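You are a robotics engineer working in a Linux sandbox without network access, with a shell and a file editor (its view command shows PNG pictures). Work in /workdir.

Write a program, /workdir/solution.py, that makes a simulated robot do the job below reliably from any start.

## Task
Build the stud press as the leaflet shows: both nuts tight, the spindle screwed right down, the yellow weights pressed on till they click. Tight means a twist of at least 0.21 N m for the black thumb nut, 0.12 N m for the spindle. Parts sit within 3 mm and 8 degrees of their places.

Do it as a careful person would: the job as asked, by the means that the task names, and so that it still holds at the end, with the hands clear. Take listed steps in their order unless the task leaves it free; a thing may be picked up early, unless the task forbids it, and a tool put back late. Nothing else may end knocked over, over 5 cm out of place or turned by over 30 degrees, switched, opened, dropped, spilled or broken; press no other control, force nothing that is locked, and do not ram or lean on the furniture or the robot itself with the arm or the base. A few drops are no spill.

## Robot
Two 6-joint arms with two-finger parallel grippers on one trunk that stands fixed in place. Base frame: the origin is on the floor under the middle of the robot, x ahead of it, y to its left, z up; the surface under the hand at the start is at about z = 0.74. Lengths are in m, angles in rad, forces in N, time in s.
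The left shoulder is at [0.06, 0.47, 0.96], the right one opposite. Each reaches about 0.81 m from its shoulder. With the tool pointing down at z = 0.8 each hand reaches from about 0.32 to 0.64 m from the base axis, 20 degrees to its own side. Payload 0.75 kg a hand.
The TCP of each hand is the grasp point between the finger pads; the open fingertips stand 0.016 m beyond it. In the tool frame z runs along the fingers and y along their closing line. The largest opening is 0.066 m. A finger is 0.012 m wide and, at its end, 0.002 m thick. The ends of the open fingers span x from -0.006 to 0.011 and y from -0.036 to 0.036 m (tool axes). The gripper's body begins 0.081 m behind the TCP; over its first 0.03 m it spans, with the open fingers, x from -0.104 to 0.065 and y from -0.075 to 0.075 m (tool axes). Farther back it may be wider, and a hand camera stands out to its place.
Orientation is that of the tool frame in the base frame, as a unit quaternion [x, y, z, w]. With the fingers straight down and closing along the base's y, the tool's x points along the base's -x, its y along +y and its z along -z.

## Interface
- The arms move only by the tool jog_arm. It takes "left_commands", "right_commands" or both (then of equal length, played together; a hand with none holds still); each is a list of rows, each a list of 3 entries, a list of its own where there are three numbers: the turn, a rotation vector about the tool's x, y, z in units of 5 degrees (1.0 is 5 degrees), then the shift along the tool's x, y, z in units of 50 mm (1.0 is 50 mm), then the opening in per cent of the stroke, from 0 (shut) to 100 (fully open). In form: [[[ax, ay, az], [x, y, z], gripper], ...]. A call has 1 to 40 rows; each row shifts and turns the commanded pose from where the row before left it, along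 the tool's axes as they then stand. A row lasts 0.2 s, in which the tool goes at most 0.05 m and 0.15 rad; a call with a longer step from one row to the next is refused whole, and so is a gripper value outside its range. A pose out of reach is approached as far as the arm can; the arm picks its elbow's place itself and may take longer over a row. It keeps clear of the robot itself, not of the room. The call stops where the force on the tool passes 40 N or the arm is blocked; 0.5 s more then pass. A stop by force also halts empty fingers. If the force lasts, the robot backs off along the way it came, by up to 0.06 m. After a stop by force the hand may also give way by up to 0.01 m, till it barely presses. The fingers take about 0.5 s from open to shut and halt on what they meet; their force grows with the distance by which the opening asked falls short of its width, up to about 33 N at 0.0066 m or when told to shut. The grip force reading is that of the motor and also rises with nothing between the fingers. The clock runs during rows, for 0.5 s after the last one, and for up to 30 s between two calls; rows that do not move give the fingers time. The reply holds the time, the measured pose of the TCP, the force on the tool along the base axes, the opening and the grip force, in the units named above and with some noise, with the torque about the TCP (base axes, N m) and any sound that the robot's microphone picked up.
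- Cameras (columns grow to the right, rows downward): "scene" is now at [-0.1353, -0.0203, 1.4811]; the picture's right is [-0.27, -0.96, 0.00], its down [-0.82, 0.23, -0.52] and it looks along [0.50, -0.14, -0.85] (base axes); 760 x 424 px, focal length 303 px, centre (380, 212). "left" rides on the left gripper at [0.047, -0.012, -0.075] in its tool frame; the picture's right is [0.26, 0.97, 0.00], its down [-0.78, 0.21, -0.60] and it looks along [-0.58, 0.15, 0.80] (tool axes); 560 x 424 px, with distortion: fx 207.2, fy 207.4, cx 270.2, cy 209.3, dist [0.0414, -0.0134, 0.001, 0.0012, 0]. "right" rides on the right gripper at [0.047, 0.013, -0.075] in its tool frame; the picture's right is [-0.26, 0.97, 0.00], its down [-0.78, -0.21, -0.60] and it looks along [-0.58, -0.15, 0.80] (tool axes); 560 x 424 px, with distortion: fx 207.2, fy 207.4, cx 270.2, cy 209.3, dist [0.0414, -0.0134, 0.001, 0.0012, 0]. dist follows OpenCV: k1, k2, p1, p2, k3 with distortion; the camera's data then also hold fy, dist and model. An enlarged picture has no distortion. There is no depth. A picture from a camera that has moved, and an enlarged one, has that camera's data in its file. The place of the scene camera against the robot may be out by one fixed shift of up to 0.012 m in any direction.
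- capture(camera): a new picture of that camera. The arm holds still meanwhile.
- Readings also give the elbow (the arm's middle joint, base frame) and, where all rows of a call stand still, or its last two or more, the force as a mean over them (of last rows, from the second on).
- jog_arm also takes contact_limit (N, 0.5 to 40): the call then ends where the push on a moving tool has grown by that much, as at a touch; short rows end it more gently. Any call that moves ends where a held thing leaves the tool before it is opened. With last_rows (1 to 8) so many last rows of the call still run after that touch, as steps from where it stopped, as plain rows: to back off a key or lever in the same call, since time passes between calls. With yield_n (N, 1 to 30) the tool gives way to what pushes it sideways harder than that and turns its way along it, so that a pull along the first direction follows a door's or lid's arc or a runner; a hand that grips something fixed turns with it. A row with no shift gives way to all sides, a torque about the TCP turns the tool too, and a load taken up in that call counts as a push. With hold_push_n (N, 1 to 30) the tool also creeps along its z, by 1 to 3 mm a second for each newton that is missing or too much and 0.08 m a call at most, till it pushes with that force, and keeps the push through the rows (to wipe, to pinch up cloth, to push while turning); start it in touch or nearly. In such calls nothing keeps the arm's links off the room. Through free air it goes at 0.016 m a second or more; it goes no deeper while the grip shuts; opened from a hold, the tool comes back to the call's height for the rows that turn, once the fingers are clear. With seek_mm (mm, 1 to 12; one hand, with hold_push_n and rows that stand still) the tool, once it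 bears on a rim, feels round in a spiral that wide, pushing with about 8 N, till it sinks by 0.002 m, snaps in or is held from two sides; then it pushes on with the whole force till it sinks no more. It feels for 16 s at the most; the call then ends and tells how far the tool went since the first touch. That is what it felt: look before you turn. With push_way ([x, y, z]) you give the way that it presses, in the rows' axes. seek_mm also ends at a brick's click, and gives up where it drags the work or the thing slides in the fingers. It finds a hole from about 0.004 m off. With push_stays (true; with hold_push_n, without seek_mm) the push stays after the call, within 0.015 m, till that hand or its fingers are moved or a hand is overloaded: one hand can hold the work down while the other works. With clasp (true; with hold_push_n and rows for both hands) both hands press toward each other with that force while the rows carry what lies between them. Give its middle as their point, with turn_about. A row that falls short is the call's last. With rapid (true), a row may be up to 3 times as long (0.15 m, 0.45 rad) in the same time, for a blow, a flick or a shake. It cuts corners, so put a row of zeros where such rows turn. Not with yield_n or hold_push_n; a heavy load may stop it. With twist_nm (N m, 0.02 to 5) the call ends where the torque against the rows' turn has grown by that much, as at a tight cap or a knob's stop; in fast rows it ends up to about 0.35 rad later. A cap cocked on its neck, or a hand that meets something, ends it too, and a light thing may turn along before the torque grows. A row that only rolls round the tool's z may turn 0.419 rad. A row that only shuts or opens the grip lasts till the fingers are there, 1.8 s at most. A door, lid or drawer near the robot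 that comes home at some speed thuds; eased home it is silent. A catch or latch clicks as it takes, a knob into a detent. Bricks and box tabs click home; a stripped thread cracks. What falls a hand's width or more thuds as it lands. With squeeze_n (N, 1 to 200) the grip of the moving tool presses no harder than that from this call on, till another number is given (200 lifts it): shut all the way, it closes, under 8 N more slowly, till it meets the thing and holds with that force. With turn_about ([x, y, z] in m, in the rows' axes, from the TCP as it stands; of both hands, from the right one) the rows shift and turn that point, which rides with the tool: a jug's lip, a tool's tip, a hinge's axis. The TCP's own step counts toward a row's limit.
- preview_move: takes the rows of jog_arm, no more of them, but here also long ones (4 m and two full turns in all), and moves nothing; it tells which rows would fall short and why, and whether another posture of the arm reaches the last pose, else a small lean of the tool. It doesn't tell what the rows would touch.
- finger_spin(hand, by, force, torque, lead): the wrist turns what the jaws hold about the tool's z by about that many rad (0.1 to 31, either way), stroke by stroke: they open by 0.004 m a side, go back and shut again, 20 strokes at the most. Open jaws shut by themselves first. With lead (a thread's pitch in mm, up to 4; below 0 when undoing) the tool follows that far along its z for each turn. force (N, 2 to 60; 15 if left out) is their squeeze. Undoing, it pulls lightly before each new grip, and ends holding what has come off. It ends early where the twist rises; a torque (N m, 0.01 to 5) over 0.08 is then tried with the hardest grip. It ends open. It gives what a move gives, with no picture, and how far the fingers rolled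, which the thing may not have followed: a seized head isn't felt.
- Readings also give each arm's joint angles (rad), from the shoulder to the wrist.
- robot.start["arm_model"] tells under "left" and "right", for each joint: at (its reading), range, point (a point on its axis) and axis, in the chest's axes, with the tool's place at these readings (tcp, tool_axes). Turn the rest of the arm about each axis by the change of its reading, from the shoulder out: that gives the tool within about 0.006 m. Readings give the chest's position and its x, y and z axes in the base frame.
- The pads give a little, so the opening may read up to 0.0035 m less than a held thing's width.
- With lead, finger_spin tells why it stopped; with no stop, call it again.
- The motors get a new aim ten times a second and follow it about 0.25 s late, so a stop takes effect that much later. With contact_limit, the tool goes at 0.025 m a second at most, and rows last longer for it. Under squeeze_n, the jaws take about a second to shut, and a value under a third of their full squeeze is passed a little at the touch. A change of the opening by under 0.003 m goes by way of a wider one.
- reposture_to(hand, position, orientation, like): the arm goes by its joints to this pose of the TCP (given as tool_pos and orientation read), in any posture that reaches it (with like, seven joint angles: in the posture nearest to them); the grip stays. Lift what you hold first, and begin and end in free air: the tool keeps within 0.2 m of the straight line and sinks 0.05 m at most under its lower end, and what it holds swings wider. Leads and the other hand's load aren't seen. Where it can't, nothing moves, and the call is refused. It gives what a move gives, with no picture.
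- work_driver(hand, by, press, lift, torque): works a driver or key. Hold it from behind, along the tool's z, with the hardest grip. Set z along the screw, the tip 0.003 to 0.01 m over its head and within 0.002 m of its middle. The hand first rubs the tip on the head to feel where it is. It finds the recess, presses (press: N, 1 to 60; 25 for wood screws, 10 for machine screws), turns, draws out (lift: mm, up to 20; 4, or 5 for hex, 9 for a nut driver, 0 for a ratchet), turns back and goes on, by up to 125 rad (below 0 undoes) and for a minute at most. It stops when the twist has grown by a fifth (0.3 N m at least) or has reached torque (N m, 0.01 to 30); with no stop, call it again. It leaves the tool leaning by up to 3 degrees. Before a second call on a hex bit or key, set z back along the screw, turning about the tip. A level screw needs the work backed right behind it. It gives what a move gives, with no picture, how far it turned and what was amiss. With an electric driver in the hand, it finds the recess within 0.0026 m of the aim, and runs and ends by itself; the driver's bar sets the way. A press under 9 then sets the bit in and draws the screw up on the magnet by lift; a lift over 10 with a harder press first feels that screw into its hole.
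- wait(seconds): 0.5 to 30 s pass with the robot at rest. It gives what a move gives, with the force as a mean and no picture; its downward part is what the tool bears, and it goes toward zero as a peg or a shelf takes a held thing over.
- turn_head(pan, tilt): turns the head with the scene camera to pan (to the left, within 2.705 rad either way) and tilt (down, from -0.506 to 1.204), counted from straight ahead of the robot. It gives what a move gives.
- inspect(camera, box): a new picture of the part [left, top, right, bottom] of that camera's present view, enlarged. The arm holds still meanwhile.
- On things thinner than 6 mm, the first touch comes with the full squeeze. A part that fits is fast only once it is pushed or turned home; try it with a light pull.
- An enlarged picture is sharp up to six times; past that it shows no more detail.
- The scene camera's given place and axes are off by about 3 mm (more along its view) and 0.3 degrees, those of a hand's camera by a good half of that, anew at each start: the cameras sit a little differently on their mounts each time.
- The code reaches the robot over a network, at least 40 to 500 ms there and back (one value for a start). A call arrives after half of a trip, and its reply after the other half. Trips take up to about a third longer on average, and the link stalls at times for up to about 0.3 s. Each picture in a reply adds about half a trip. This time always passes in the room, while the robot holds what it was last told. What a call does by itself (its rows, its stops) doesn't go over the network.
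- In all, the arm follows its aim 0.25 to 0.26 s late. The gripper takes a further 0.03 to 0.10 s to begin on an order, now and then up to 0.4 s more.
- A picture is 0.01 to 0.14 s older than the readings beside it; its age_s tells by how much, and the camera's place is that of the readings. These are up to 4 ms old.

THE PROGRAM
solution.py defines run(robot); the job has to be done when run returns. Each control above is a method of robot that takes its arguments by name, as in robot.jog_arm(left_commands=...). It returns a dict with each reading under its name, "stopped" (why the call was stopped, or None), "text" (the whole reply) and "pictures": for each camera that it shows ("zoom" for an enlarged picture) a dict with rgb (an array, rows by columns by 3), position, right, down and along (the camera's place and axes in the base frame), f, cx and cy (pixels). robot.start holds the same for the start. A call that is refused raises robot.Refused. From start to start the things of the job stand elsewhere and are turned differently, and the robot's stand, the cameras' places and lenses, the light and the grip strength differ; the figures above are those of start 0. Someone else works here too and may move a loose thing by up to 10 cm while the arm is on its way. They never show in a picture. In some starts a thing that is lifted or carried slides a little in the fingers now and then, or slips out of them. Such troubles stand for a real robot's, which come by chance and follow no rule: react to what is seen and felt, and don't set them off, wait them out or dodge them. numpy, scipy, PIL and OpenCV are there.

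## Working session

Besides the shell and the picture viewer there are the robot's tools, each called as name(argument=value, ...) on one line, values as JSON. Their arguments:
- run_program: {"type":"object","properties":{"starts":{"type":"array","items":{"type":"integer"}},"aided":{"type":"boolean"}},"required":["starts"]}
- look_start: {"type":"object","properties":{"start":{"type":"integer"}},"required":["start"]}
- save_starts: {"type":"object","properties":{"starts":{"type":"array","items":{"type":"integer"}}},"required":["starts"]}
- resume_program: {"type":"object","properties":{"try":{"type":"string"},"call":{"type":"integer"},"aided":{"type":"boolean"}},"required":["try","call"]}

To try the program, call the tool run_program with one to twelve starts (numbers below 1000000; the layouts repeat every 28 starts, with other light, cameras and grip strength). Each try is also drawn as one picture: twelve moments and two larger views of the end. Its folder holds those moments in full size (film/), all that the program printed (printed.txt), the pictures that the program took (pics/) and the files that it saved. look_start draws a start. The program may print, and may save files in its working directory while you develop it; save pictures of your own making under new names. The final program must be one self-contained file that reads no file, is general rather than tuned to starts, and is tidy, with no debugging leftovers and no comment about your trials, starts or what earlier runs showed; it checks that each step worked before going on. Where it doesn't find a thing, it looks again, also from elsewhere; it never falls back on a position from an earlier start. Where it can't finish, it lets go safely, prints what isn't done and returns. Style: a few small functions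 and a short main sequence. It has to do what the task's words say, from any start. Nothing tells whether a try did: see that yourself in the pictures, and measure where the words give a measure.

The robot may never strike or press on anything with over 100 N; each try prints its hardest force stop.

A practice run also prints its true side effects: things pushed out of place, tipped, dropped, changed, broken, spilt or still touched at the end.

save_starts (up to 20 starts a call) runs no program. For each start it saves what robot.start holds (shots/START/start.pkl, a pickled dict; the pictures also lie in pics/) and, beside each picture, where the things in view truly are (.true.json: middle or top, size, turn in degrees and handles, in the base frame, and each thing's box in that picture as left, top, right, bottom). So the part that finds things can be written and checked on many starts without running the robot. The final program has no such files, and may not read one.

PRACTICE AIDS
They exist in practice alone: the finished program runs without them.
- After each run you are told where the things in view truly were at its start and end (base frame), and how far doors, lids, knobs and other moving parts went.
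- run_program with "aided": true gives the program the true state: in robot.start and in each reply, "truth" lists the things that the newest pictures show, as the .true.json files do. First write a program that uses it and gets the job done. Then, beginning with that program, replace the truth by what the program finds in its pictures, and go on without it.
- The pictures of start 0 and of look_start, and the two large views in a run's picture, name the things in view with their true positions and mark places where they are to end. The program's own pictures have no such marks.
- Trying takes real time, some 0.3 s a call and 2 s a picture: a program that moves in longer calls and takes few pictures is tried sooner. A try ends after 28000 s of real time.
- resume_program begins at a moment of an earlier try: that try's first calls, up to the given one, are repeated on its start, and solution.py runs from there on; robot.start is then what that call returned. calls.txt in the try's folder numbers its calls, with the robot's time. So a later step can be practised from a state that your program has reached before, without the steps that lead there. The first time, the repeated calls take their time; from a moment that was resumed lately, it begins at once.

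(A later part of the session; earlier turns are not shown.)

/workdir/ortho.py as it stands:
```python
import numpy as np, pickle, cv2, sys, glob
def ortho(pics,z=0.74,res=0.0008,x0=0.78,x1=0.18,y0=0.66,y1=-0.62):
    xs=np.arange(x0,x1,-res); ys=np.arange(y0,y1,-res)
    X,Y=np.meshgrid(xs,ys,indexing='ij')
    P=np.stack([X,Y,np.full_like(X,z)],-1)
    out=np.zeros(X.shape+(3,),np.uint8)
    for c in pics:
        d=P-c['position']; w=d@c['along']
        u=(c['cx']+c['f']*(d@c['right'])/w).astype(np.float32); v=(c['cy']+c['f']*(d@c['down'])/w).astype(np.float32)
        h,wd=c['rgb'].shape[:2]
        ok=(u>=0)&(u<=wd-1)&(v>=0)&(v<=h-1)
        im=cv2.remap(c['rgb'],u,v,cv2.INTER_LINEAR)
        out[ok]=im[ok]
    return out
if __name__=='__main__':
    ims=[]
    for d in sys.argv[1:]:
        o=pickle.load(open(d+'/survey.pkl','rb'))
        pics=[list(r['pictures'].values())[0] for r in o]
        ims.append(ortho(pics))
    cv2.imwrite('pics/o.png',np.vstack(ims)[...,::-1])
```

View /workdir/pics/o.png

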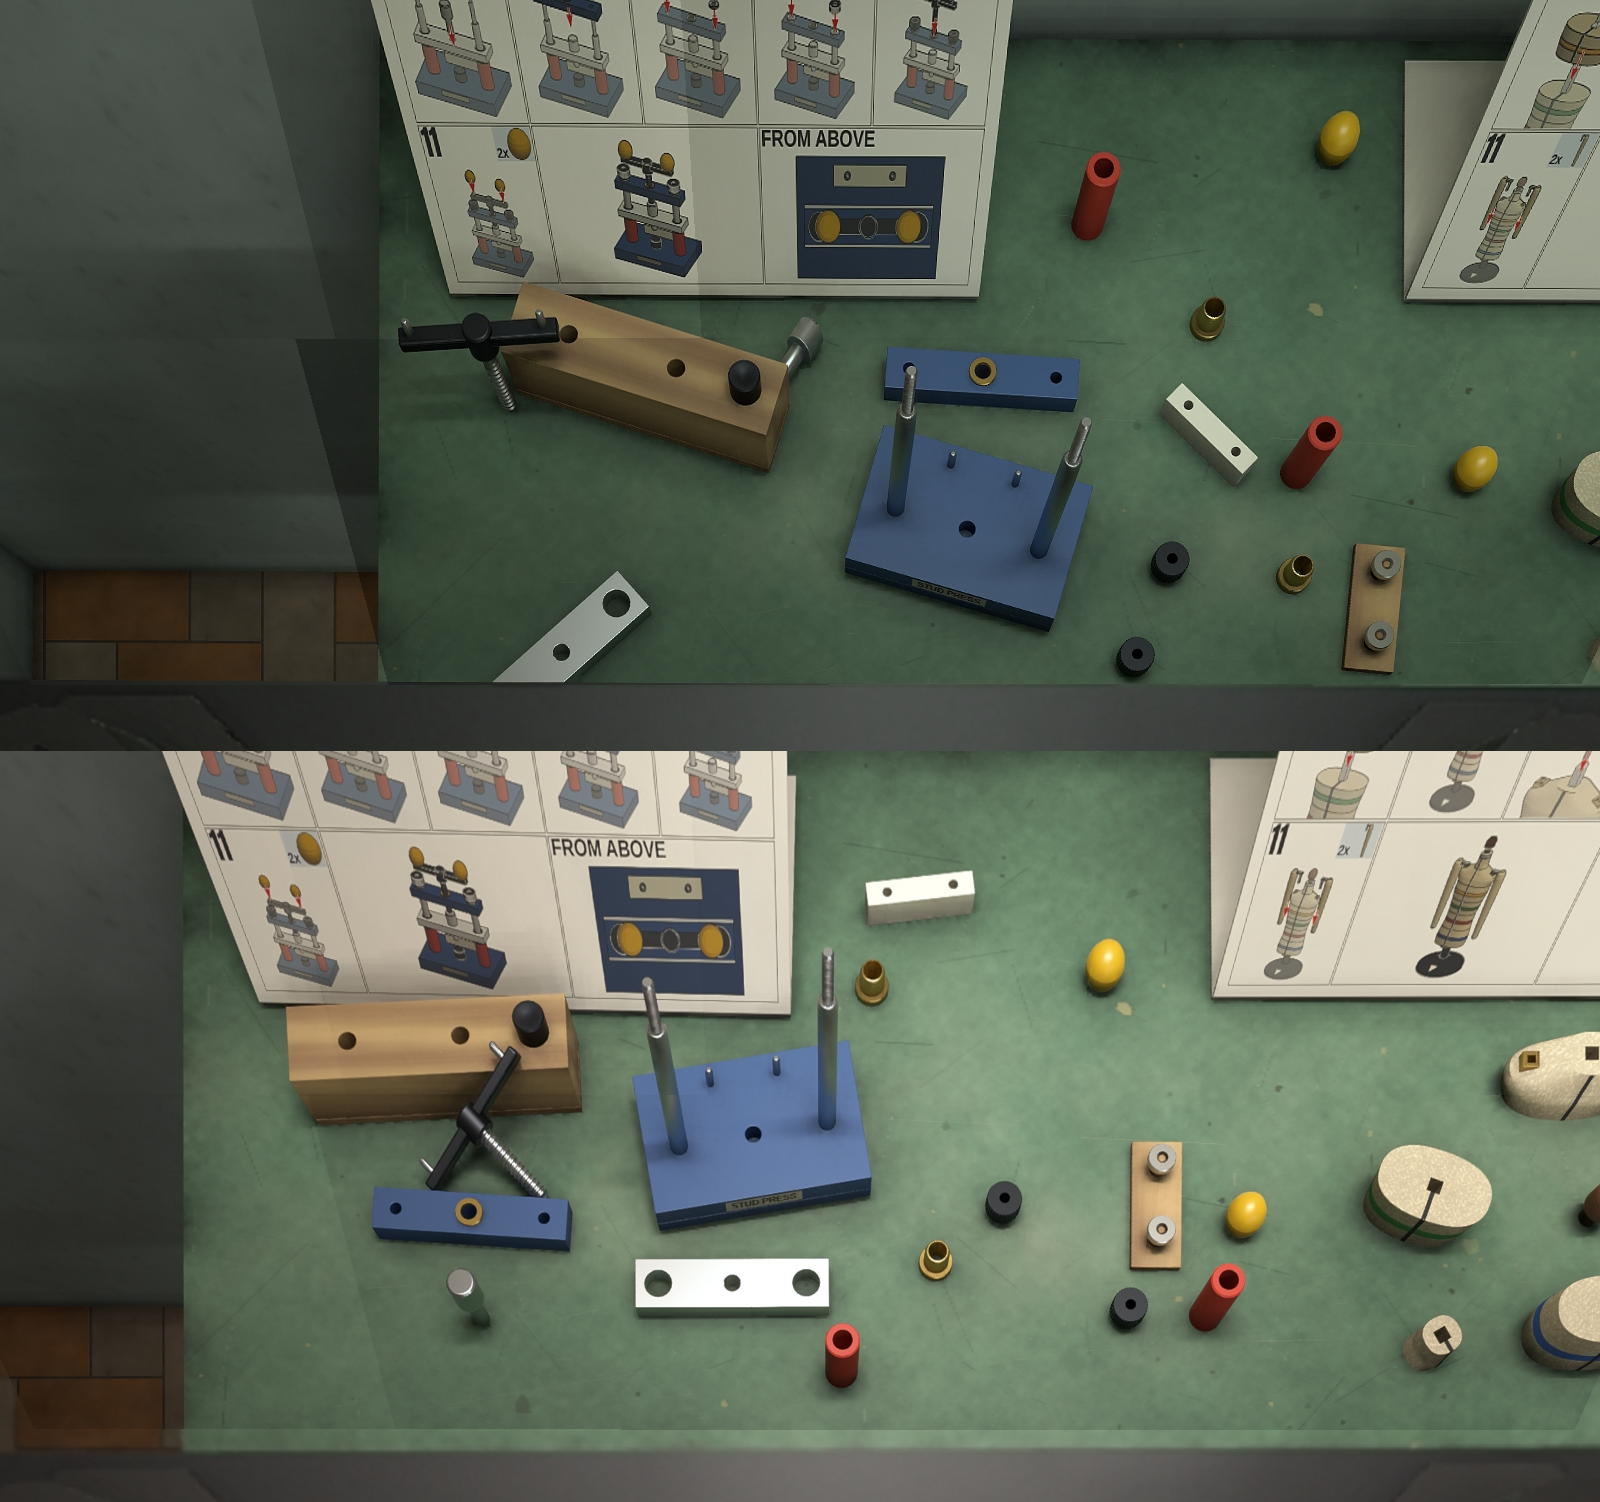

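run_program(starts=[7,8,9,10,11,12,13], aided=true)

```text
start 7: the program ran to its end; ended at 6 s after 12 calls; force stops 0; side effects: none; picture: runs/005_start7/film.png
truly, at the start (base frame, m): press bed middle [0.436, -0.108, 0.817], turned -109.0 degrees; black anvil die middle [0.51, 0.08, 0.783], turned -90.0 degrees; white fence bar middle [0.297, 0.058, 0.748], turned -170.0 degrees; ram plate middle [0.295, 0.241, 0.746], turned 42.0 degrees; steel punch die middle [0.446, 0.092, 0.765], turned 14.0 degrees; blue cross bar middle [0.396, 0.091, 0.748], turned 90.0 degrees; red rubber spring middle [0.286, -0.458, 0.762], turned 14.0 degrees; brass guide bush middle [0.269, -0.154, 0.748], turned -143.0 degrees; thick washer middle [0.257, -0.328, 0.755], turned -99.0 degrees; red rubber spring middle [0.565, -0.178, 0.762], turned -73.0 degrees; brass guide bush middle [0.633, -0.304, 0.748], turned -124.0 degrees; thick washer middle [0.312, -0.337, 0.755], turned -99.0 degrees; black thumb nut middle [0.517, -0.285, 0.747], turned 29.0 degrees; black thumb nut middle [0.41, -0.281, 0.747], turned -56.0 degrees; spindle middle [0.521, 0.301, 0.751], turned -3.0 degrees; yellow fly weight middle [0.489, -0.494, 0.753], turned -97.0 degrees
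truly, at the end (base frame, m): press bed middle [0.436, -0.108, 0.817], turned -109.0 degrees; black anvil die middle [0.51, 0.08, 0.783], turned -90.0 degrees; white fence bar middle [0.297, 0.058, 0.748], turned -170.0 degrees; ram plate middle [0.295, 0.241, 0.746], turned 42.0 degrees; steel punch die middle [0.446, 0.092, 0.765], turned 14.0 degrees; blue cross bar middle [0.396, 0.091, 0.748], turned 90.0 degrees; red rubber spring middle [0.286, -0.458, 0.762], turned 14.0 degrees; brass guide bush middle [0.269, -0.154, 0.748], turned -143.0 degrees; thick washer middle [0.257, -0.328, 0.755], turned -99.0 degrees; red rubber spring middle [0.565, -0.178, 0.762], turned -73.0 degrees; brass guide bush middle [0.633, -0.304, 0.748], turned -124.0 degrees; thick washer middle [0.312, -0.337, 0.755], turned -99.0 degrees; black thumb nut middle [0.517, -0.285, 0.747], turned 29.0 degrees; black thumb nut middle [0.41, -0.281, 0.747], turned -56.0 degrees; spindle middle [0.521, 0.301, 0.751], turned -3.0 degrees; yellow fly weight middle [0.489, -0.494, 0.753], turned -97.0 degrees
/workdir/runs/005_start7 True
2.5388388633728027
10.25779914855957

start 8: the program ran to its end; ended at 7 s after 12 calls; force stops 0; side effects: none; picture: runs/005_start8/film.png
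truly, at the start (base frame, m): press bed middle [0.422, -0.034, 0.817], turned -71.0 degrees; black anvil die middle [0.578, 0.053, 0.783], turned -89.0 degrees; white fence bar middle [0.501, -0.28, 0.748], turned 108.0 degrees; ram plate middle [0.341, 0.204, 0.746], turned -94.0 degrees; steel punch die middle [0.445, 0.314, 0.765], turned 166.0 degrees; blue cross bar middle [0.443, 0.156, 0.748], turned 113.0 degrees; red rubber spring middle [0.56, -0.256, 0.762], turned -37.0 degrees; brass guide bush middle [0.655, -0.247, 0.748], turned -36.0 degrees; thick washer middle [0.332, -0.34, 0.755], turned -90.0 degrees; red rubber spring middle [0.544, -0.092, 0.762], turned -180.0 degrees; brass guide bush middle [0.398, -0.411, 0.748], turned -97.0 degrees; thick washer middle [0.388, -0.34, 0.755], turned -90.0 degrees; black thumb nut middle [0.405, -0.219, 0.747], turned -125.0 degrees; black thumb nut middle [0.461, -0.203, 0.747], turned 78.0 degrees; spindle middle [0.57, 0.291, 0.751], turned -68.0 degrees; yellow fly weight middle [0.45, -0.412, 0.753], turned 41.0 degrees
truly, at the end (base frame, m): press bed middle [0.422, -0.034, 0.817], turned -71.0 degrees; black anvil die middle [0.578, 0.053, 0.783], turned -89.0 degrees; white fence bar middle [0.501, -0.28, 0.748], turned 108.0 degrees; ram plate middle [0.341, 0.204, 0.746], turned -94.0 degrees; steel punch die middle [0.445, 0.314, 0.765], turned 166.0 degrees; blue cross bar middle [0.443, 0.156, 0.748], turned 113.0 degrees; red rubber spring middle [0.56, -0.256, 0.762], turned -37.0 degrees; brass guide bush middle [0.655, -0.247, 0.748], turned -36.0 degrees; thick washer middle [0.332, -0.34, 0.755], turned -90.0 degrees; red rubber spring middle [0.544, -0.092, 0.762], turned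 -180.0 degrees; brass guide bush middle [0.398, -0.411, 0.748], turned -97.0 degrees; thick washer middle [0.388, -0.34, 0.755], turned -90.0 degrees; black thumb nut middle [0.405, -0.219, 0.747], turned -125.0 degrees; black thumb nut middle [0.461, -0.203, 0.747], turned 78.0 degrees; spindle middle [0.57, 0.291, 0.751], turned -68.0 degrees; yellow fly weight middle [0.45, -0.412, 0.753], turned 41.0 degrees
/workdir/runs/005_start8 True
2.9136452674865723
9.524487972259521

start 9: the program ran to its end; ended at 9 s after 12 calls; force stops 0; side effects: none; picture: runs/005_start9/film.png
truly, at the start (base frame, m): press bed middle [0.5, 0.026, 0.817], turned 85.0 degrees; black anvil die middle [0.543, 0.206, 0.783], turned -91.0 degrees; white fence bar middle [0.33, -0.056, 0.748], turned -118.0 degrees; ram plate middle [0.339, 0.377, 0.746], turned -37.0 degrees; steel punch die middle [0.457, 0.271, 0.765], turned 107.0 degrees; blue cross bar middle [0.351, 0.092, 0.748], turned -35.0 degrees; red rubber spring middle [0.471, 0.189, 0.762], turned 98.0 degrees; brass guide bush middle [0.522, -0.39, 0.748], turned -104.0 degrees; thick washer middle [0.416, -0.314, 0.755], turned -78.0 degrees; red rubber spring middle [0.362, -0.177, 0.762], turned -131.0 degrees; brass guide bush middle [0.35, -0.393, 0.748], turned 127.0 degrees; thick washer middle [0.471, -0.302, 0.755], turned -78.0 degrees; black thumb nut middle [0.425, -0.13, 0.747], turned 19.0 degrees; black thumb nut middle [0.488, -0.146, 0.747], turned -118.0 degrees; spindle middle [0.466, 0.4, 0.751], turned -106.0 degrees; yellow fly weight middle [0.586, -0.252, 0.753], turned -83.0 degrees
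truly, at the end (base frame, m): press bed middle [0.5, 0.026, 0.817], turned 85.0 degrees; black anvil die middle [0.543, 0.206, 0.783], turned -91.0 degrees; white fence bar middle [0.33, -0.056, 0.748], turned -118.0 degrees; ram plate middle [0.339, 0.377, 0.746], turned -37.0 degrees; steel punch die middle [0.457, 0.271, 0.765], turned 107.0 degrees; blue cross bar middle [0.351, 0.092, 0.748], turned -35.0 degrees; red rubber spring middle [0.471, 0.189, 0.762], turned 98.0 degrees; brass guide bush middle [0.522, -0.39, 0.748], turned -104.0 degrees; thick washer middle [0.416, -0.314, 0.755], turned -78.0 degrees; red rubber spring middle [0.362, -0.177, 0.762], turned -131.0 degrees; brass guide bush middle [0.35, -0.393, 0.748], turned 127.0 degrees; thick washer middle [0.471, -0.302, 0.755], turned -78.0 degrees; black thumb nut middle [0.425, -0.13, 0.747], turned 19.0 degrees; black thumb nut middle [0.488, -0.146, 0.747], turned -118.0 degrees; spindle middle [0.466, 0.4, 0.751], turned -106.0 degrees; yellow fly weight middle [0.586, -0.252, 0.753], turned -83.0 degrees
/workdir/runs/005_start9 True
3.0329554080963135
11.746914625167847

start 10: the program ran to its end; ended at 6 s after 12 calls; force stops 0; side effects: none; picture: runs/005_start10/film.png
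truly, at the start (base frame, m): press bed middle [0.511, -0.008, 0.817], turned -76.0 degrees; black anvil die middle [0.56, 0.13, 0.783], turned -90.0 degrees; white fence bar middle [0.342, -0.196, 0.748], turned -70.0 degrees; ram plate middle [0.354, 0.063, 0.746], turned -118.0 degrees; steel punch die middle [0.32, 0.192, 0.765], turned 75.0 degrees; blue cross bar middle [0.477, 0.306, 0.748], turned -93.0 degrees; red rubber spring middle [0.304, -0.084, 0.762], turned 18.0 degrees; brass guide bush middle [0.538, -0.204, 0.748], turned -88.0 degrees; thick washer middle [0.337, -0.361, 0.755], turned -70.0 degrees; red rubber spring middle [0.702, -0.188, 0.762], turned 170.0 degrees; brass guide bush middle [0.395, -0.06, 0.748], turned -79.0 degrees; thick washer middle [0.389, -0.342, 0.755], turned -70.0 degrees; black thumb nut middle [0.42, -0.2, 0.747], turned 60.0 degrees; black thumb nut middle [0.484, -0.162, 0.747], turned -142.0 degrees; spindle middle [0.596, 0.342, 0.751], turned -138.0 degrees; yellow fly weight middle [0.469, -0.339, 0.753], turned -30.0 degrees
truly, at the end (base frame, m): press bed middle [0.511, -0.008, 0.817], turned -76.0 degrees; black anvil die middle [0.56, 0.13, 0.783], turned -90.0 degrees; white fence bar middle [0.342, -0.196, 0.748], turned -70.0 degrees; ram plate middle [0.354, 0.063, 0.746], turned -118.0 degrees; steel punch die middle [0.32, 0.192, 0.765], turned 75.0 degrees; blue cross bar middle [0.477, 0.306, 0.748], turned -93.0 degrees; red rubber spring middle [0.304, -0.084, 0.762], turned 18.0 degrees; brass guide bush middle [0.538, -0.204, 0.748], turned -88.0 degrees; thick washer middle [0.337, -0.361, 0.755], turned -70.0 degrees; red rubber spring middle [0.702, -0.188, 0.762], turned 170.0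 degrees; brass guide bush middle [0.395, -0.06, 0.748], turned -79.0 degrees; thick washer middle [0.389, -0.342, 0.755], turned -70.0 degrees; black thumb nut middle [0.42, -0.2, 0.747], turned 60.0 degrees; black thumb nut middle [0.484, -0.162, 0.747], turned -142.0 degrees; spindle middle [0.596, 0.342, 0.751], turned -138.0 degrees; yellow fly weight middle [0.469, -0.339, 0.753], turned -30.0 degrees
/workdir/runs/005_start10 True
2.3755462169647217
17.154569149017334

start 11: the program ran to its end; ended at 8 s after 12 calls; force stops 0; side effects: none; picture: runs/005_start11/film.png
truly, at the start (base frame, m): press bed middle [0.568, -0.11, 0.817], turned 174.0 degrees; black anvil die middle [0.535, 0.121, 0.783], turned -96.0 degrees; white fence bar middle [0.305, 0.159, 0.748], turned 78.0 degrees; ram plate middle [0.373, 0.112, 0.746], turned -102.0 degrees; steel punch die middle [0.319, 0.255, 0.765], turned 168.0 degrees; blue cross bar middle [0.444, 0.162, 0.748], turned 91.0 degrees; red rubber spring middle [0.619, -0.23, 0.762], turned -149.0 degrees; brass guide bush middle [0.371, -0.091, 0.748], turned 8.0 degrees; thick washer middle [0.329, -0.215, 0.755], turned -77.0 degrees; red rubber spring middle [0.53, -0.394, 0.762], turned -35.0 degrees; brass guide bush middle [0.552, -0.229, 0.748], turned 85.0 degrees; thick washer middle [0.383, -0.203, 0.755], turned -77.0 degrees; black thumb nut middle [0.373, -0.032, 0.747], turned -9.0 degrees; black thumb nut middle [0.429, -0.359, 0.747], turned -16.0 degrees; spindle middle [0.565, 0.344, 0.751], turned 91.0 degrees; yellow fly weight middle [0.494, -0.32, 0.753], turned -116.0 degrees
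truly, at the end (base frame, m): press bed middle [0.568, -0.11, 0.817], turned 174.0 degrees; black anvil die middle [0.535, 0.121, 0.783], turned -96.0 degrees; white fence bar middle [0.305, 0.159, 0.748], turned 78.0 degrees; ram plate middle [0.373, 0.112, 0.746], turned -102.0 degrees; steel punch die middle [0.319, 0.255, 0.765], turned 168.0 degrees; blue cross bar middle [0.444, 0.162, 0.748], turned 91.0 degrees; red rubber spring middle [0.619, -0.23, 0.762], turned -149.0 degrees; brass guide bush middle [0.371, -0.091, 0.748], turned 8.0 degrees; thick washer middle [0.329, -0.215, 0.755], turned -77.0 degrees; red rubber spring middle [0.53, -0.394, 0.762], turned -35.0 degrees; brass guide bush middle [0.552, -0.229, 0.748], turned 85.0 degrees; thick washer middle [0.383, -0.203, 0.755], turned -77.0 degrees; black thumb nut middle [0.373, -0.032, 0.747], turned -9.0 degrees; black thumb nut middle [0.429, -0.359, 0.747], turned -16.0 degrees; spindle middle [0.565, 0.344, 0.751], turned 91.0 degrees; yellow fly weight middle [0.494, -0.32, 0.753], turned -116.0 degrees
/workdir/runs/005_start11 True
2.7124404907226562
18.123512506484985

start 12: the program ran to its end; ended at 7 s after 12 calls; force stops 0; side effects: none; picture: runs/005_start12/film.png
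truly, at the start (base frame, m): press bed middle [0.422, -0.037, 0.817], turned 70.0 degrees; black anvil die middle [0.486, 0.149, 0.783], turned -86.0 degrees; white fence bar middle [0.414, -0.2, 0.748], turned 81.0 degrees; ram plate middle [0.342, 0.173, 0.746], turned 82.0 degrees; steel punch die middle [0.411, 0.182, 0.765], turned 89.0 degrees; blue cross bar middle [0.302, 0.321, 0.748], turned -154.0 degrees; red rubber spring middle [0.409, -0.427, 0.762], turned 160.0 degrees; brass guide bush middle [0.358, -0.398, 0.748], turned 176.0 degrees; thick washer middle [0.295, -0.335, 0.755], turned -89.0 degrees; red rubber spring middle [0.588, -0.19, 0.762], turned 87.0 degrees; brass guide bush middle [0.265, -0.209, 0.748], turned 70.0 degrees; thick washer middle [0.351, -0.334, 0.755], turned -89.0 degrees; black thumb nut middle [0.309, -0.139, 0.747], turned 100.0 degrees; black thumb nut middle [0.346, -0.235, 0.747], turned 6.0 degrees; spindle middle [0.49, 0.385, 0.751], turned -20.0 degrees; yellow fly weight middle [0.546, -0.261, 0.753], turned 95.0 degrees
truly, at the end (base frame, m): press bed middle [0.422, -0.037, 0.817], turned 70.0 degrees; black anvil die middle [0.486, 0.149, 0.783], turned -86.0 degrees; white fence bar middle [0.414, -0.2, 0.748], turned 81.0 degrees; ram plate middle [0.342, 0.173, 0.746], turned 82.0 degrees; steel punch die middle [0.411, 0.182, 0.765], turned 89.0 degrees; blue cross bar middle [0.302, 0.321, 0.748], turned -154.0 degrees; red rubber spring middle [0.409, -0.427, 0.762], turned 160.0 degrees; brass guide bush middle [0.358, -0.398, 0.748], turned 176.0 degrees; thick washer middle [0.295, -0.335, 0.755], turned -89.0 degrees; red rubber spring middle [0.588, -0.19, 0.762], turned 87.0 degrees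; brass guide bush middle [0.265, -0.209, 0.748], turned 70.0 degrees; thick washer middle [0.351, -0.334, 0.755], turned -89.0 degrees; black thumb nut middle [0.309, -0.139, 0.747], turned 100.0 degrees; black thumb nut middle [0.346, -0.235, 0.747], turned 6.0 degrees; spindle middle [0.49, 0.385, 0.751], turned -20.0 degrees; yellow fly weight middle [0.546, -0.261, 0.753], turned 95.0 degrees
/workdir/runs/005_start12 True
2.542201280593872
15.907931327819824

start 13: the program ran to its end; ended at 9 s after 12 calls; force stops 0; side effects: none; picture: runs/005_start13/film.png
truly, at the start (base frame, m): press bed middle [0.397, 0.015, 0.817], turned 113.0 degrees; black anvil die middle [0.487, 0.193, 0.783], turned -90.0 degrees; white fence bar middle [0.273, 0.095, 0.748], turned 98.0 degrees; ram plate middle [0.312, 0.439, 0.746], turned -6.0 degrees; steel punch die middle [0.43, 0.234, 0.751], turned -88.0 degrees; blue cross bar middle [0.35, 0.286, 0.748], turned -89.0 degrees; red rubber spring middle [0.401, -0.257, 0.762], turned -158.0 degrees; brass guide bush middle [0.321, -0.296, 0.748], turned -115.0 degrees; thick washer middle [0.251, -0.238, 0.755], turned -77.0 degrees; red rubber spring middle [0.425, -0.197, 0.762], turned 113.0 degrees; brass guide bush middle [0.515, -0.233, 0.748], turned 81.0 degrees; thick washer middle [0.305, -0.225, 0.755], turned -77.0 degrees; black thumb nut middle [0.323, -0.12, 0.747], turned -137.0 degrees; black thumb nut middle [0.444, -0.13, 0.747], turned 48.0 degrees; spindle middle [0.487, 0.333, 0.787], turned 0.0 degrees; yellow fly weight middle [0.463, -0.319, 0.753], turned -62.0 degrees
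truly, at the end (base frame, m): press bed middle [0.397, 0.015, 0.817], turned 113.0 degrees; black anvil die middle [0.487, 0.193, 0.783], turned -90.0 degrees; white fence bar middle [0.273, 0.095, 0.748], turned 98.0 degrees; ram plate middle [0.312, 0.439, 0.746], turned -6.0 degrees; steel punch die middle [0.43, 0.234, 0.751], turned -88.0 degrees; blue cross bar middle [0.35, 0.286, 0.748], turned -89.0 degrees; red rubber spring middle [0.401, -0.257, 0.762], turned -158.0 degrees; brass guide bush middle [0.321, -0.296, 0.748], turned -115.0 degrees; thick washer middle [0.251, -0.238, 0.755], turned -77.0 degrees; red rubber spring middle [0.425, -0.197, 0.762], turned 113.0 degrees; brass guide bush middle [0.515, -0.233, 0.748], turned 81.0 degrees; thick washer middle [0.305, -0.225, 0.755], turned -77.0 degrees; black thumb nut middle [0.323, -0.12, 0.747], turned -137.0 degrees; black thumb nut middle [0.444, -0.13, 0.747], turned 48.0 degrees; spindle middle [0.487, 0.333, 0.787], turned 0.0 degrees; yellow fly weight middle [0.463, -0.319, 0.753], turned -62.0 degrees
/workdir/runs/005_start13 True
2.935286045074463
13.462773084640503
```

```bash
cd /workdir; cat > sheet.py <<'EOF'
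from ortho import *
def sh(ds,out):
    ims=[]
    for d in ds:
        o=pickle.load(open(d+'/survey.pkl','rb'))
        pics=[list(r['pictures'].values())[0] for r in o]
        im=ortho(pics,res=0.0013,x0=0.72,x1=0.2,y0=0.62,y1=-0.58); cv2.putText(im,d[-7:],(5,20),0,0.7,(255,255,0),2); ims.append(im)
    cv2.imwrite(out,np.vstack([np.hstack(ims[i:i+2]) for i in range(0,len(ims),2)])[...,::-1])
sh([f'runs/004_start{i}' for i in (0,1,2,3,4)]+['runs/005_start7'],'pics/o1.png')
sh([f'runs/005_start{i}' for i in range(8,14)],'pics/o2.png')
EOF
python3 sheet.py
```

```text
(no output)
```

View /workdir/pics/o1.png

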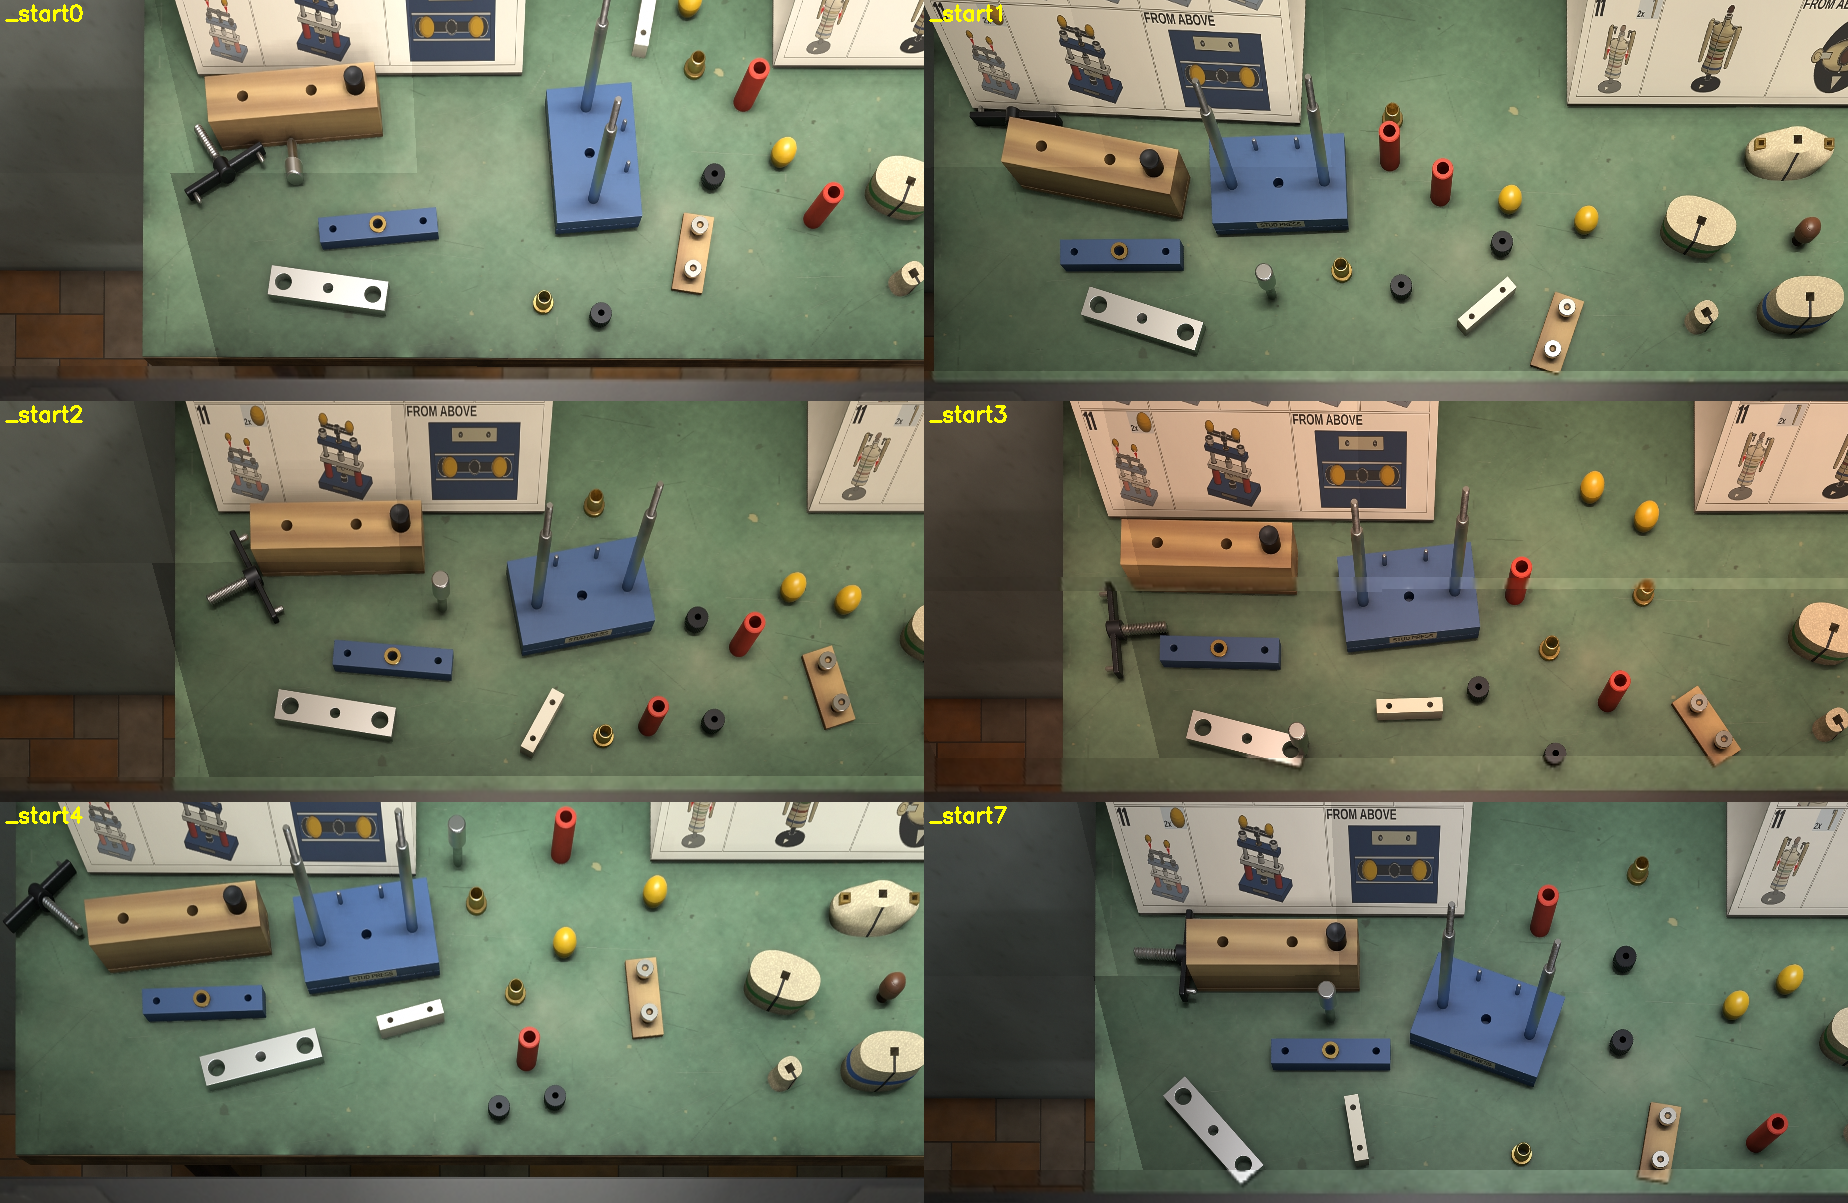

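View /workdir/pics/o2.png

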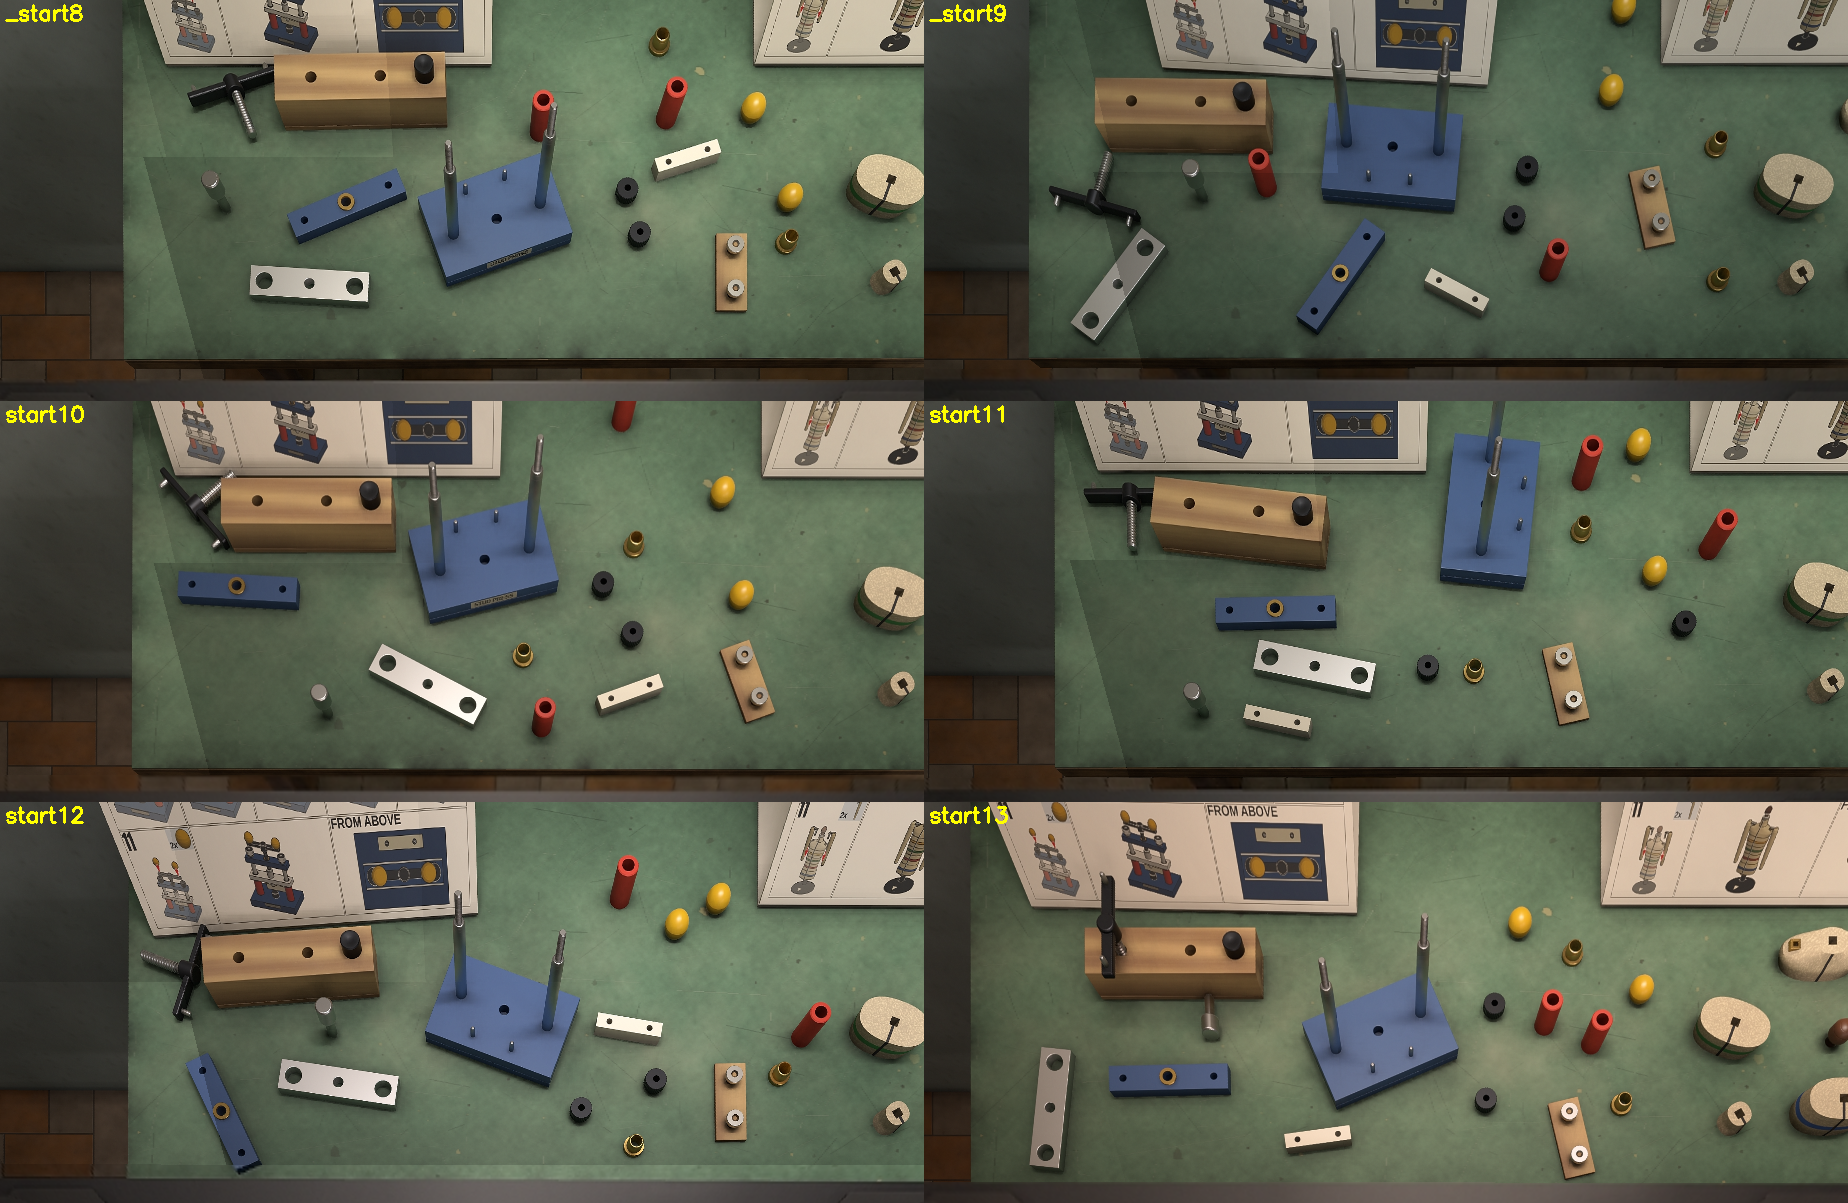

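```bash
cd /workdir; mkdir -p dev; cat > dev/base.py <<'EOF'
import numpy as np, pickle, time, cv2
from scipy.spatial.transform import Rotation as Rot
np.set_printoptions(precision=4,suppress=True,linewidth=160)
def pose(r,h): return np.array(r[h+'_tool_pos']),Rot.from_quat(r[h+'_orientation']).as_matrix()
def down(yaw=0.): return Rot.from_euler('z',yaw).as_matrix()@np.diag([-1.,1,-1])
def rows_to(p0,R0,p1,R1,g,step=0.03,turn=0.12):
    w=Rot.from_matrix(R0.T@R1).as_rotvec()
    n=max(1,int(np.ceil(max(np.linalg.norm(p1-p0)/step,np.linalg.norm(w)/turn))))
    rows=[];R=R0
    for i in range(n):
        rows.append([list(w/n/np.radians(5)),list(R.T@(p1-p0)/n/0.05),g])
        R=R@Rot.from_rotvec(w/n).as_matrix()
    return rows
class Log:
    def __init__(s,robot): s.robot=robot; s.log=[('start',{},robot.start)]; s.r=robot.start
    def __getattr__(s,n):
        def f(**k):
            t=time.time(); r=getattr(s.robot,n)(**k); r['wall']=time.time()-t; s.log.append((n,k,r))
            if 'left_tool_pos' in r: s.r=r
            return r
        return f
    def save(s): pickle.dump(s.log,open('log.pkl','wb'))
    def go(s,h,p,R,g=100,it=1,**k):
        for i in range(it):
            p0,R0=pose(s.r,h)
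            r=s.jog_arm(**{h+'_commands':rows_to(p0,R0,np.array(p),R,g)},**k)
        return r
def err(r,h,p,R):
    p0,R0=pose(r,h); return np.round((p0-p)*1000,1),np.round(np.degrees(Rot.from_matrix(R0@R.T).as_rotvec()),2)
EOF
cat > solution.py <<'EOF'
import sys; sys.path.insert(0,'/workdir/dev')
from base import *
def run(robot):
    L=Log(robot)
    L.reposture_to(hand='left',position=[0.24,0.47,1.10],orientation=[0,1,0,0])
    h='right'
    p=np.array([0.40,-0.2,0.90]);R=down(0)
    for i in range(5):
        r=L.go(h,p,R); print('go',*err(r,h,p,R),r['clock'],round(r['wall'],2),list(r['pictures']),r['right_force'])
    print(r['text'])
    for i in range(3):
        r=L.jog_arm(right_commands=[[[0,0,0],[0,0,0],100]]); print('zero',*err(r,h,p,R),r['clock'],round(r['wall'],2))
    for ax in range(3):
      for sg in (1,1,1,1,-1,-1,-1,-1,-1,-1,1,1):
        d=[0,0,0]; d[ax]=sg*0.02
        r=L.jog_arm(right_commands=[[[0,0,0],d,100]]); print(ax,sg,*err(r,h,p,R),r['right_force'])
    r=L.capture(camera='right'); print(r['wall'],r['text'][-200:])
    p=np.array([0.35,-0.09,0.80])
    r=L.go(h,p,R,it=2); print('go',*err(r,h,p,R))
    r=L.capture(camera='right')
    r=L.inspect(camera='right',box=[170,50,370,200]); print(r['wall'])
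    r=L.go(h,p,R,g=0); 
    r=L.capture(camera='right')
    r=L.inspect(camera='right',box=[170,80,370,230]); print(r['wall'])
    r=L.inspect(camera='scene',box=[320,100,520,260]); print(r['wall'])
    r=L.preview_move(right_commands=[[[0,0,0],[-10,0,0],100]]); print(r['text'][-400:],r.keys())
    L.save()
EOF
```

```text
(no output)
```

run_program(starts=[3])

```text
start 3: the program ran to its end; ended at 48 s after 55 calls; force stops 0; side effects: none; picture: runs/006_start3/film.png
truly, at the start (base frame, m): press bed middle [0.462, 0.0, 0.817], turned -84.0 degrees; black anvil die middle [0.504, 0.168, 0.783], turned -91.0 degrees; white fence bar middle [0.322, -0.002, 0.748], turned -88.0 degrees; ram plate middle [0.283, 0.206, 0.746], turned -104.0 degrees; steel punch die middle [0.265, 0.133, 0.777], turned 74.0 degrees; blue cross bar middle [0.396, 0.241, 0.748], turned -91.0 degrees; red rubber spring middle [0.334, -0.258, 0.762], turned 153.0 degrees; brass guide bush middle [0.472, -0.303, 0.748], turned -131.0 degrees; thick washer middle [0.278, -0.399, 0.755], turned -56.0 degrees; red rubber spring middle [0.474, -0.138, 0.762], turned -35.0 degrees; brass guide bush middle [0.401, -0.182, 0.748], turned -93.0 degrees; thick washer middle [0.324, -0.368, 0.755], turned -56.0 degrees; black thumb nut middle [0.347, -0.089, 0.747], turned 51.0 degrees; black thumb nut middle [0.262, -0.187, 0.747], turned -178.0 degrees; spindle middle [0.424, 0.35, 0.751], turned -175.0 degrees; yellow fly weight middle [0.565, -0.303, 0.753], turned 114.0 degrees
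truly, at the end (base frame, m): press bed middle [0.462, 0.0, 0.817], turned -84.0 degrees; black anvil die middle [0.504, 0.168, 0.783], turned -91.0 degrees; white fence bar middle [0.322, -0.002, 0.748], turned -88.0 degrees; ram plate middle [0.283, 0.206, 0.746], turned -104.0 degrees; steel punch die middle [0.265, 0.133, 0.777], turned 74.0 degrees; blue cross bar middle [0.396, 0.241, 0.748], turned -91.0 degrees; red rubber spring middle [0.334, -0.258, 0.762], turned 153.0 degrees; brass guide bush middle [0.472, -0.303, 0.748], turned -131.0 degrees; thick washer middle [0.278, -0.399, 0.755], turned -56.0 degrees; red rubber spring middle [0.474, -0.138, 0.762], turned -35.0 degrees; brass guide bush middle [0.401, -0.182, 0.748], turned -93.0 degrees; thick washer middle [0.324, -0.368, 0.755], turned -56.0 degrees; black thumb nut middle [0.276, -0.052, 0.747], turned 52.0 degrees; black thumb nut middle [0.262, -0.187, 0.747], turned -178.0 degrees; spindle middle [0.424, 0.35, 0.751], turned -175.0 degrees; yellow fly weight middle [0.602, -0.235, 0.753], turned 4.0 degrees
0.23  0.23 -0.11] 9.6 0.46
zero [ 0.2 -0.2 -1.2] [-0.11  0.23 -0.11] 10.5 0.43
0 1 [ 0.4 -0.3 -1.1] [-0.11  0.23 -0.11] [0.2, -0.3, -0.1]
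0 1 [ 1.2  0.3 -1. ] [ 0.    0.   -0.11] [2.9, 2.4, -0.4]
0 1 [ 1.2  0.3 -1.1] [ 0.11  0.   -0.11] [4.3, 2.5, -0.6]
0 1 [ 0.1 -0.4 -1.7] [ 0.    0.   -0.23] [3.7, 2.1, -0.7]
0 -1 [-0.4 -0.7 -2.1] [ 0.    0.   -0.23] [3.1, 2.3, -0.8]
0 -1 [-0.4 -0.7 -2. ] [ 0.    0.   -0.23] [1.7, 1.0, -1.5]
0 -1 [-0.4 -0.7 -1.9] [ 0.    0.   -0.23] [0.2, 0.6, -1.1]
0 -1 [-0.3 -0.7 -1.8] [ 0.    0.   -0.23] [-1.4, -0.9, -0.8]
0 -1 [ 0.1 -0.4 -1.2] [ 0.11 -0.11 -0.23] [-2.1, -1.7, -0.7]
0 -1 [1.3 0.6 0.9] [ 0.23 -0.23 -0.11] [-3.2, -2.4, -0.3]
0 1 [1.5 0.7 1.1] [ 0.23 -0.34 -0.11] [-1.4, -1.4, 0.3]
0 1 [1.6 0.7 1.2] [ 0.23 -0.34 -0.11] [-0.5, -0.4, -1.1]
1 1 [1.7 0.8 1.2] [ 0.23 -0.34 -0.11] [-1.0, 0.0, -0.3]
1 1 [1.7 0.8 1.3] [ 0.34 -0.34 -0.11] [-0.5, -1.4, -0.2]
1 1 [2.3 1.3 2.1] [ 0.34 -0.34 -0.23] [-3.9, -2.2, -0.2]
1 1 [2.2 1.7 2.2] [ 0.34 -0.34 -0.23] [-2.3, -1.9, 0.1]
1 -1 [2.3 1.8 2.3] [ 0.34 -0.34 -0.23] [-1.2, -1.5, -0.7]
1 -1 [2.6 1.8 2.4] [ 0.46 -0.46 -0.23] [0.7, 1.2, 0.7]
1 -1 [2.5 1.8 2.3] [ 0.46 -0.46 -0.23] [0.6, 0.8, -0.7]
1 -1 [2.7 1.9 2.3] [ 0.46 -0.46 -0.23] [0.8, 1.3, -0.1]
1 -1 [2.4 1.3 2. ] [ 0.46 -0.46 -0.11] [1.8, 2.5, 0.0]
1 -1 [2.4 1.2 1.9] [ 0.46 -0.34 -0.11] [1.4, 2.1, 0.0]
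1 1 [2.3 1.1 1.8] [ 0.46 -0.34 -0.11] [2.9, 2.1, 0.2]
1 1 [2.3 1.  1.8] [ 0.46 -0.34 -0.11] [0.3, 0.3, 0.0]
2 1 [2.5 1.1 1.8] [ 0.46 -0.46 -0.11] [0.2, 0.9, 0.3]
2 1 [2.8 1.4 1.7] [ 0.57 -0.57 -0.11] [0.5, 0.1, 0.8]
2 1 [2.9 1.6 0.9] [ 0.46 -0.69 -0.11] [1.3, 1.4, 0.5]
2 1 [2.9 1.5 0.4] [ 0.57 -0.69 -0.11] [1.5, 1.3, 1.0]
2 -1 [2.8 1.  0.1] [ 0.46 -0.57 -0.11] [0.3, 0.1, -0.1]
2 -1 [2.4 0.6 0.1] [ 0.46 -0.46 -0.11] [1.2, 1.1, -0.1]
2 -1 [1.8 0.5 0. ] [ 0.34 -0.34 -0.11] [-1.0, -0.1, -1.1]
2 -1 [1.5 0.2 0. ] [ 0.23 -0.34 -0.11] [0.3, 0.2, 0.6]
2 -1 [ 1.  -0.3  0.4] [ 0.11 -0.11 -0.11] [-1.3, -0.6, -2.0]
2 -1 [ 0.7 -0.6  0.5] [ 0.    0.   -0.11] [-1.1, -0.3, -0.8]
2 1 [ 0.8 -0.6  0.6] [ 0.    0.   -0.11] [-0.3, 0.5, -2.3]
2 1 [ 1.  -0.4  0.7] [ 0.11 -0.11 -0.11] [-0.7, 0.1, -1.7]
1.685704231262207 taken
go [ 1.8 -0.5  0.1] [-0.23 -0.46 -0.11]
0.9539813995361328
0.9426567554473877
1.296306848526001
right hand would fall short: row 1 (row 1: joint 2 at its end (1 is at the shoulder); short by 0.326 m and 0.0 rad; no clear posture reaches the last pose from here) dict_keys(['stopped', 'text', 'right hand would fall short', 'pictures', 'wall'])
```

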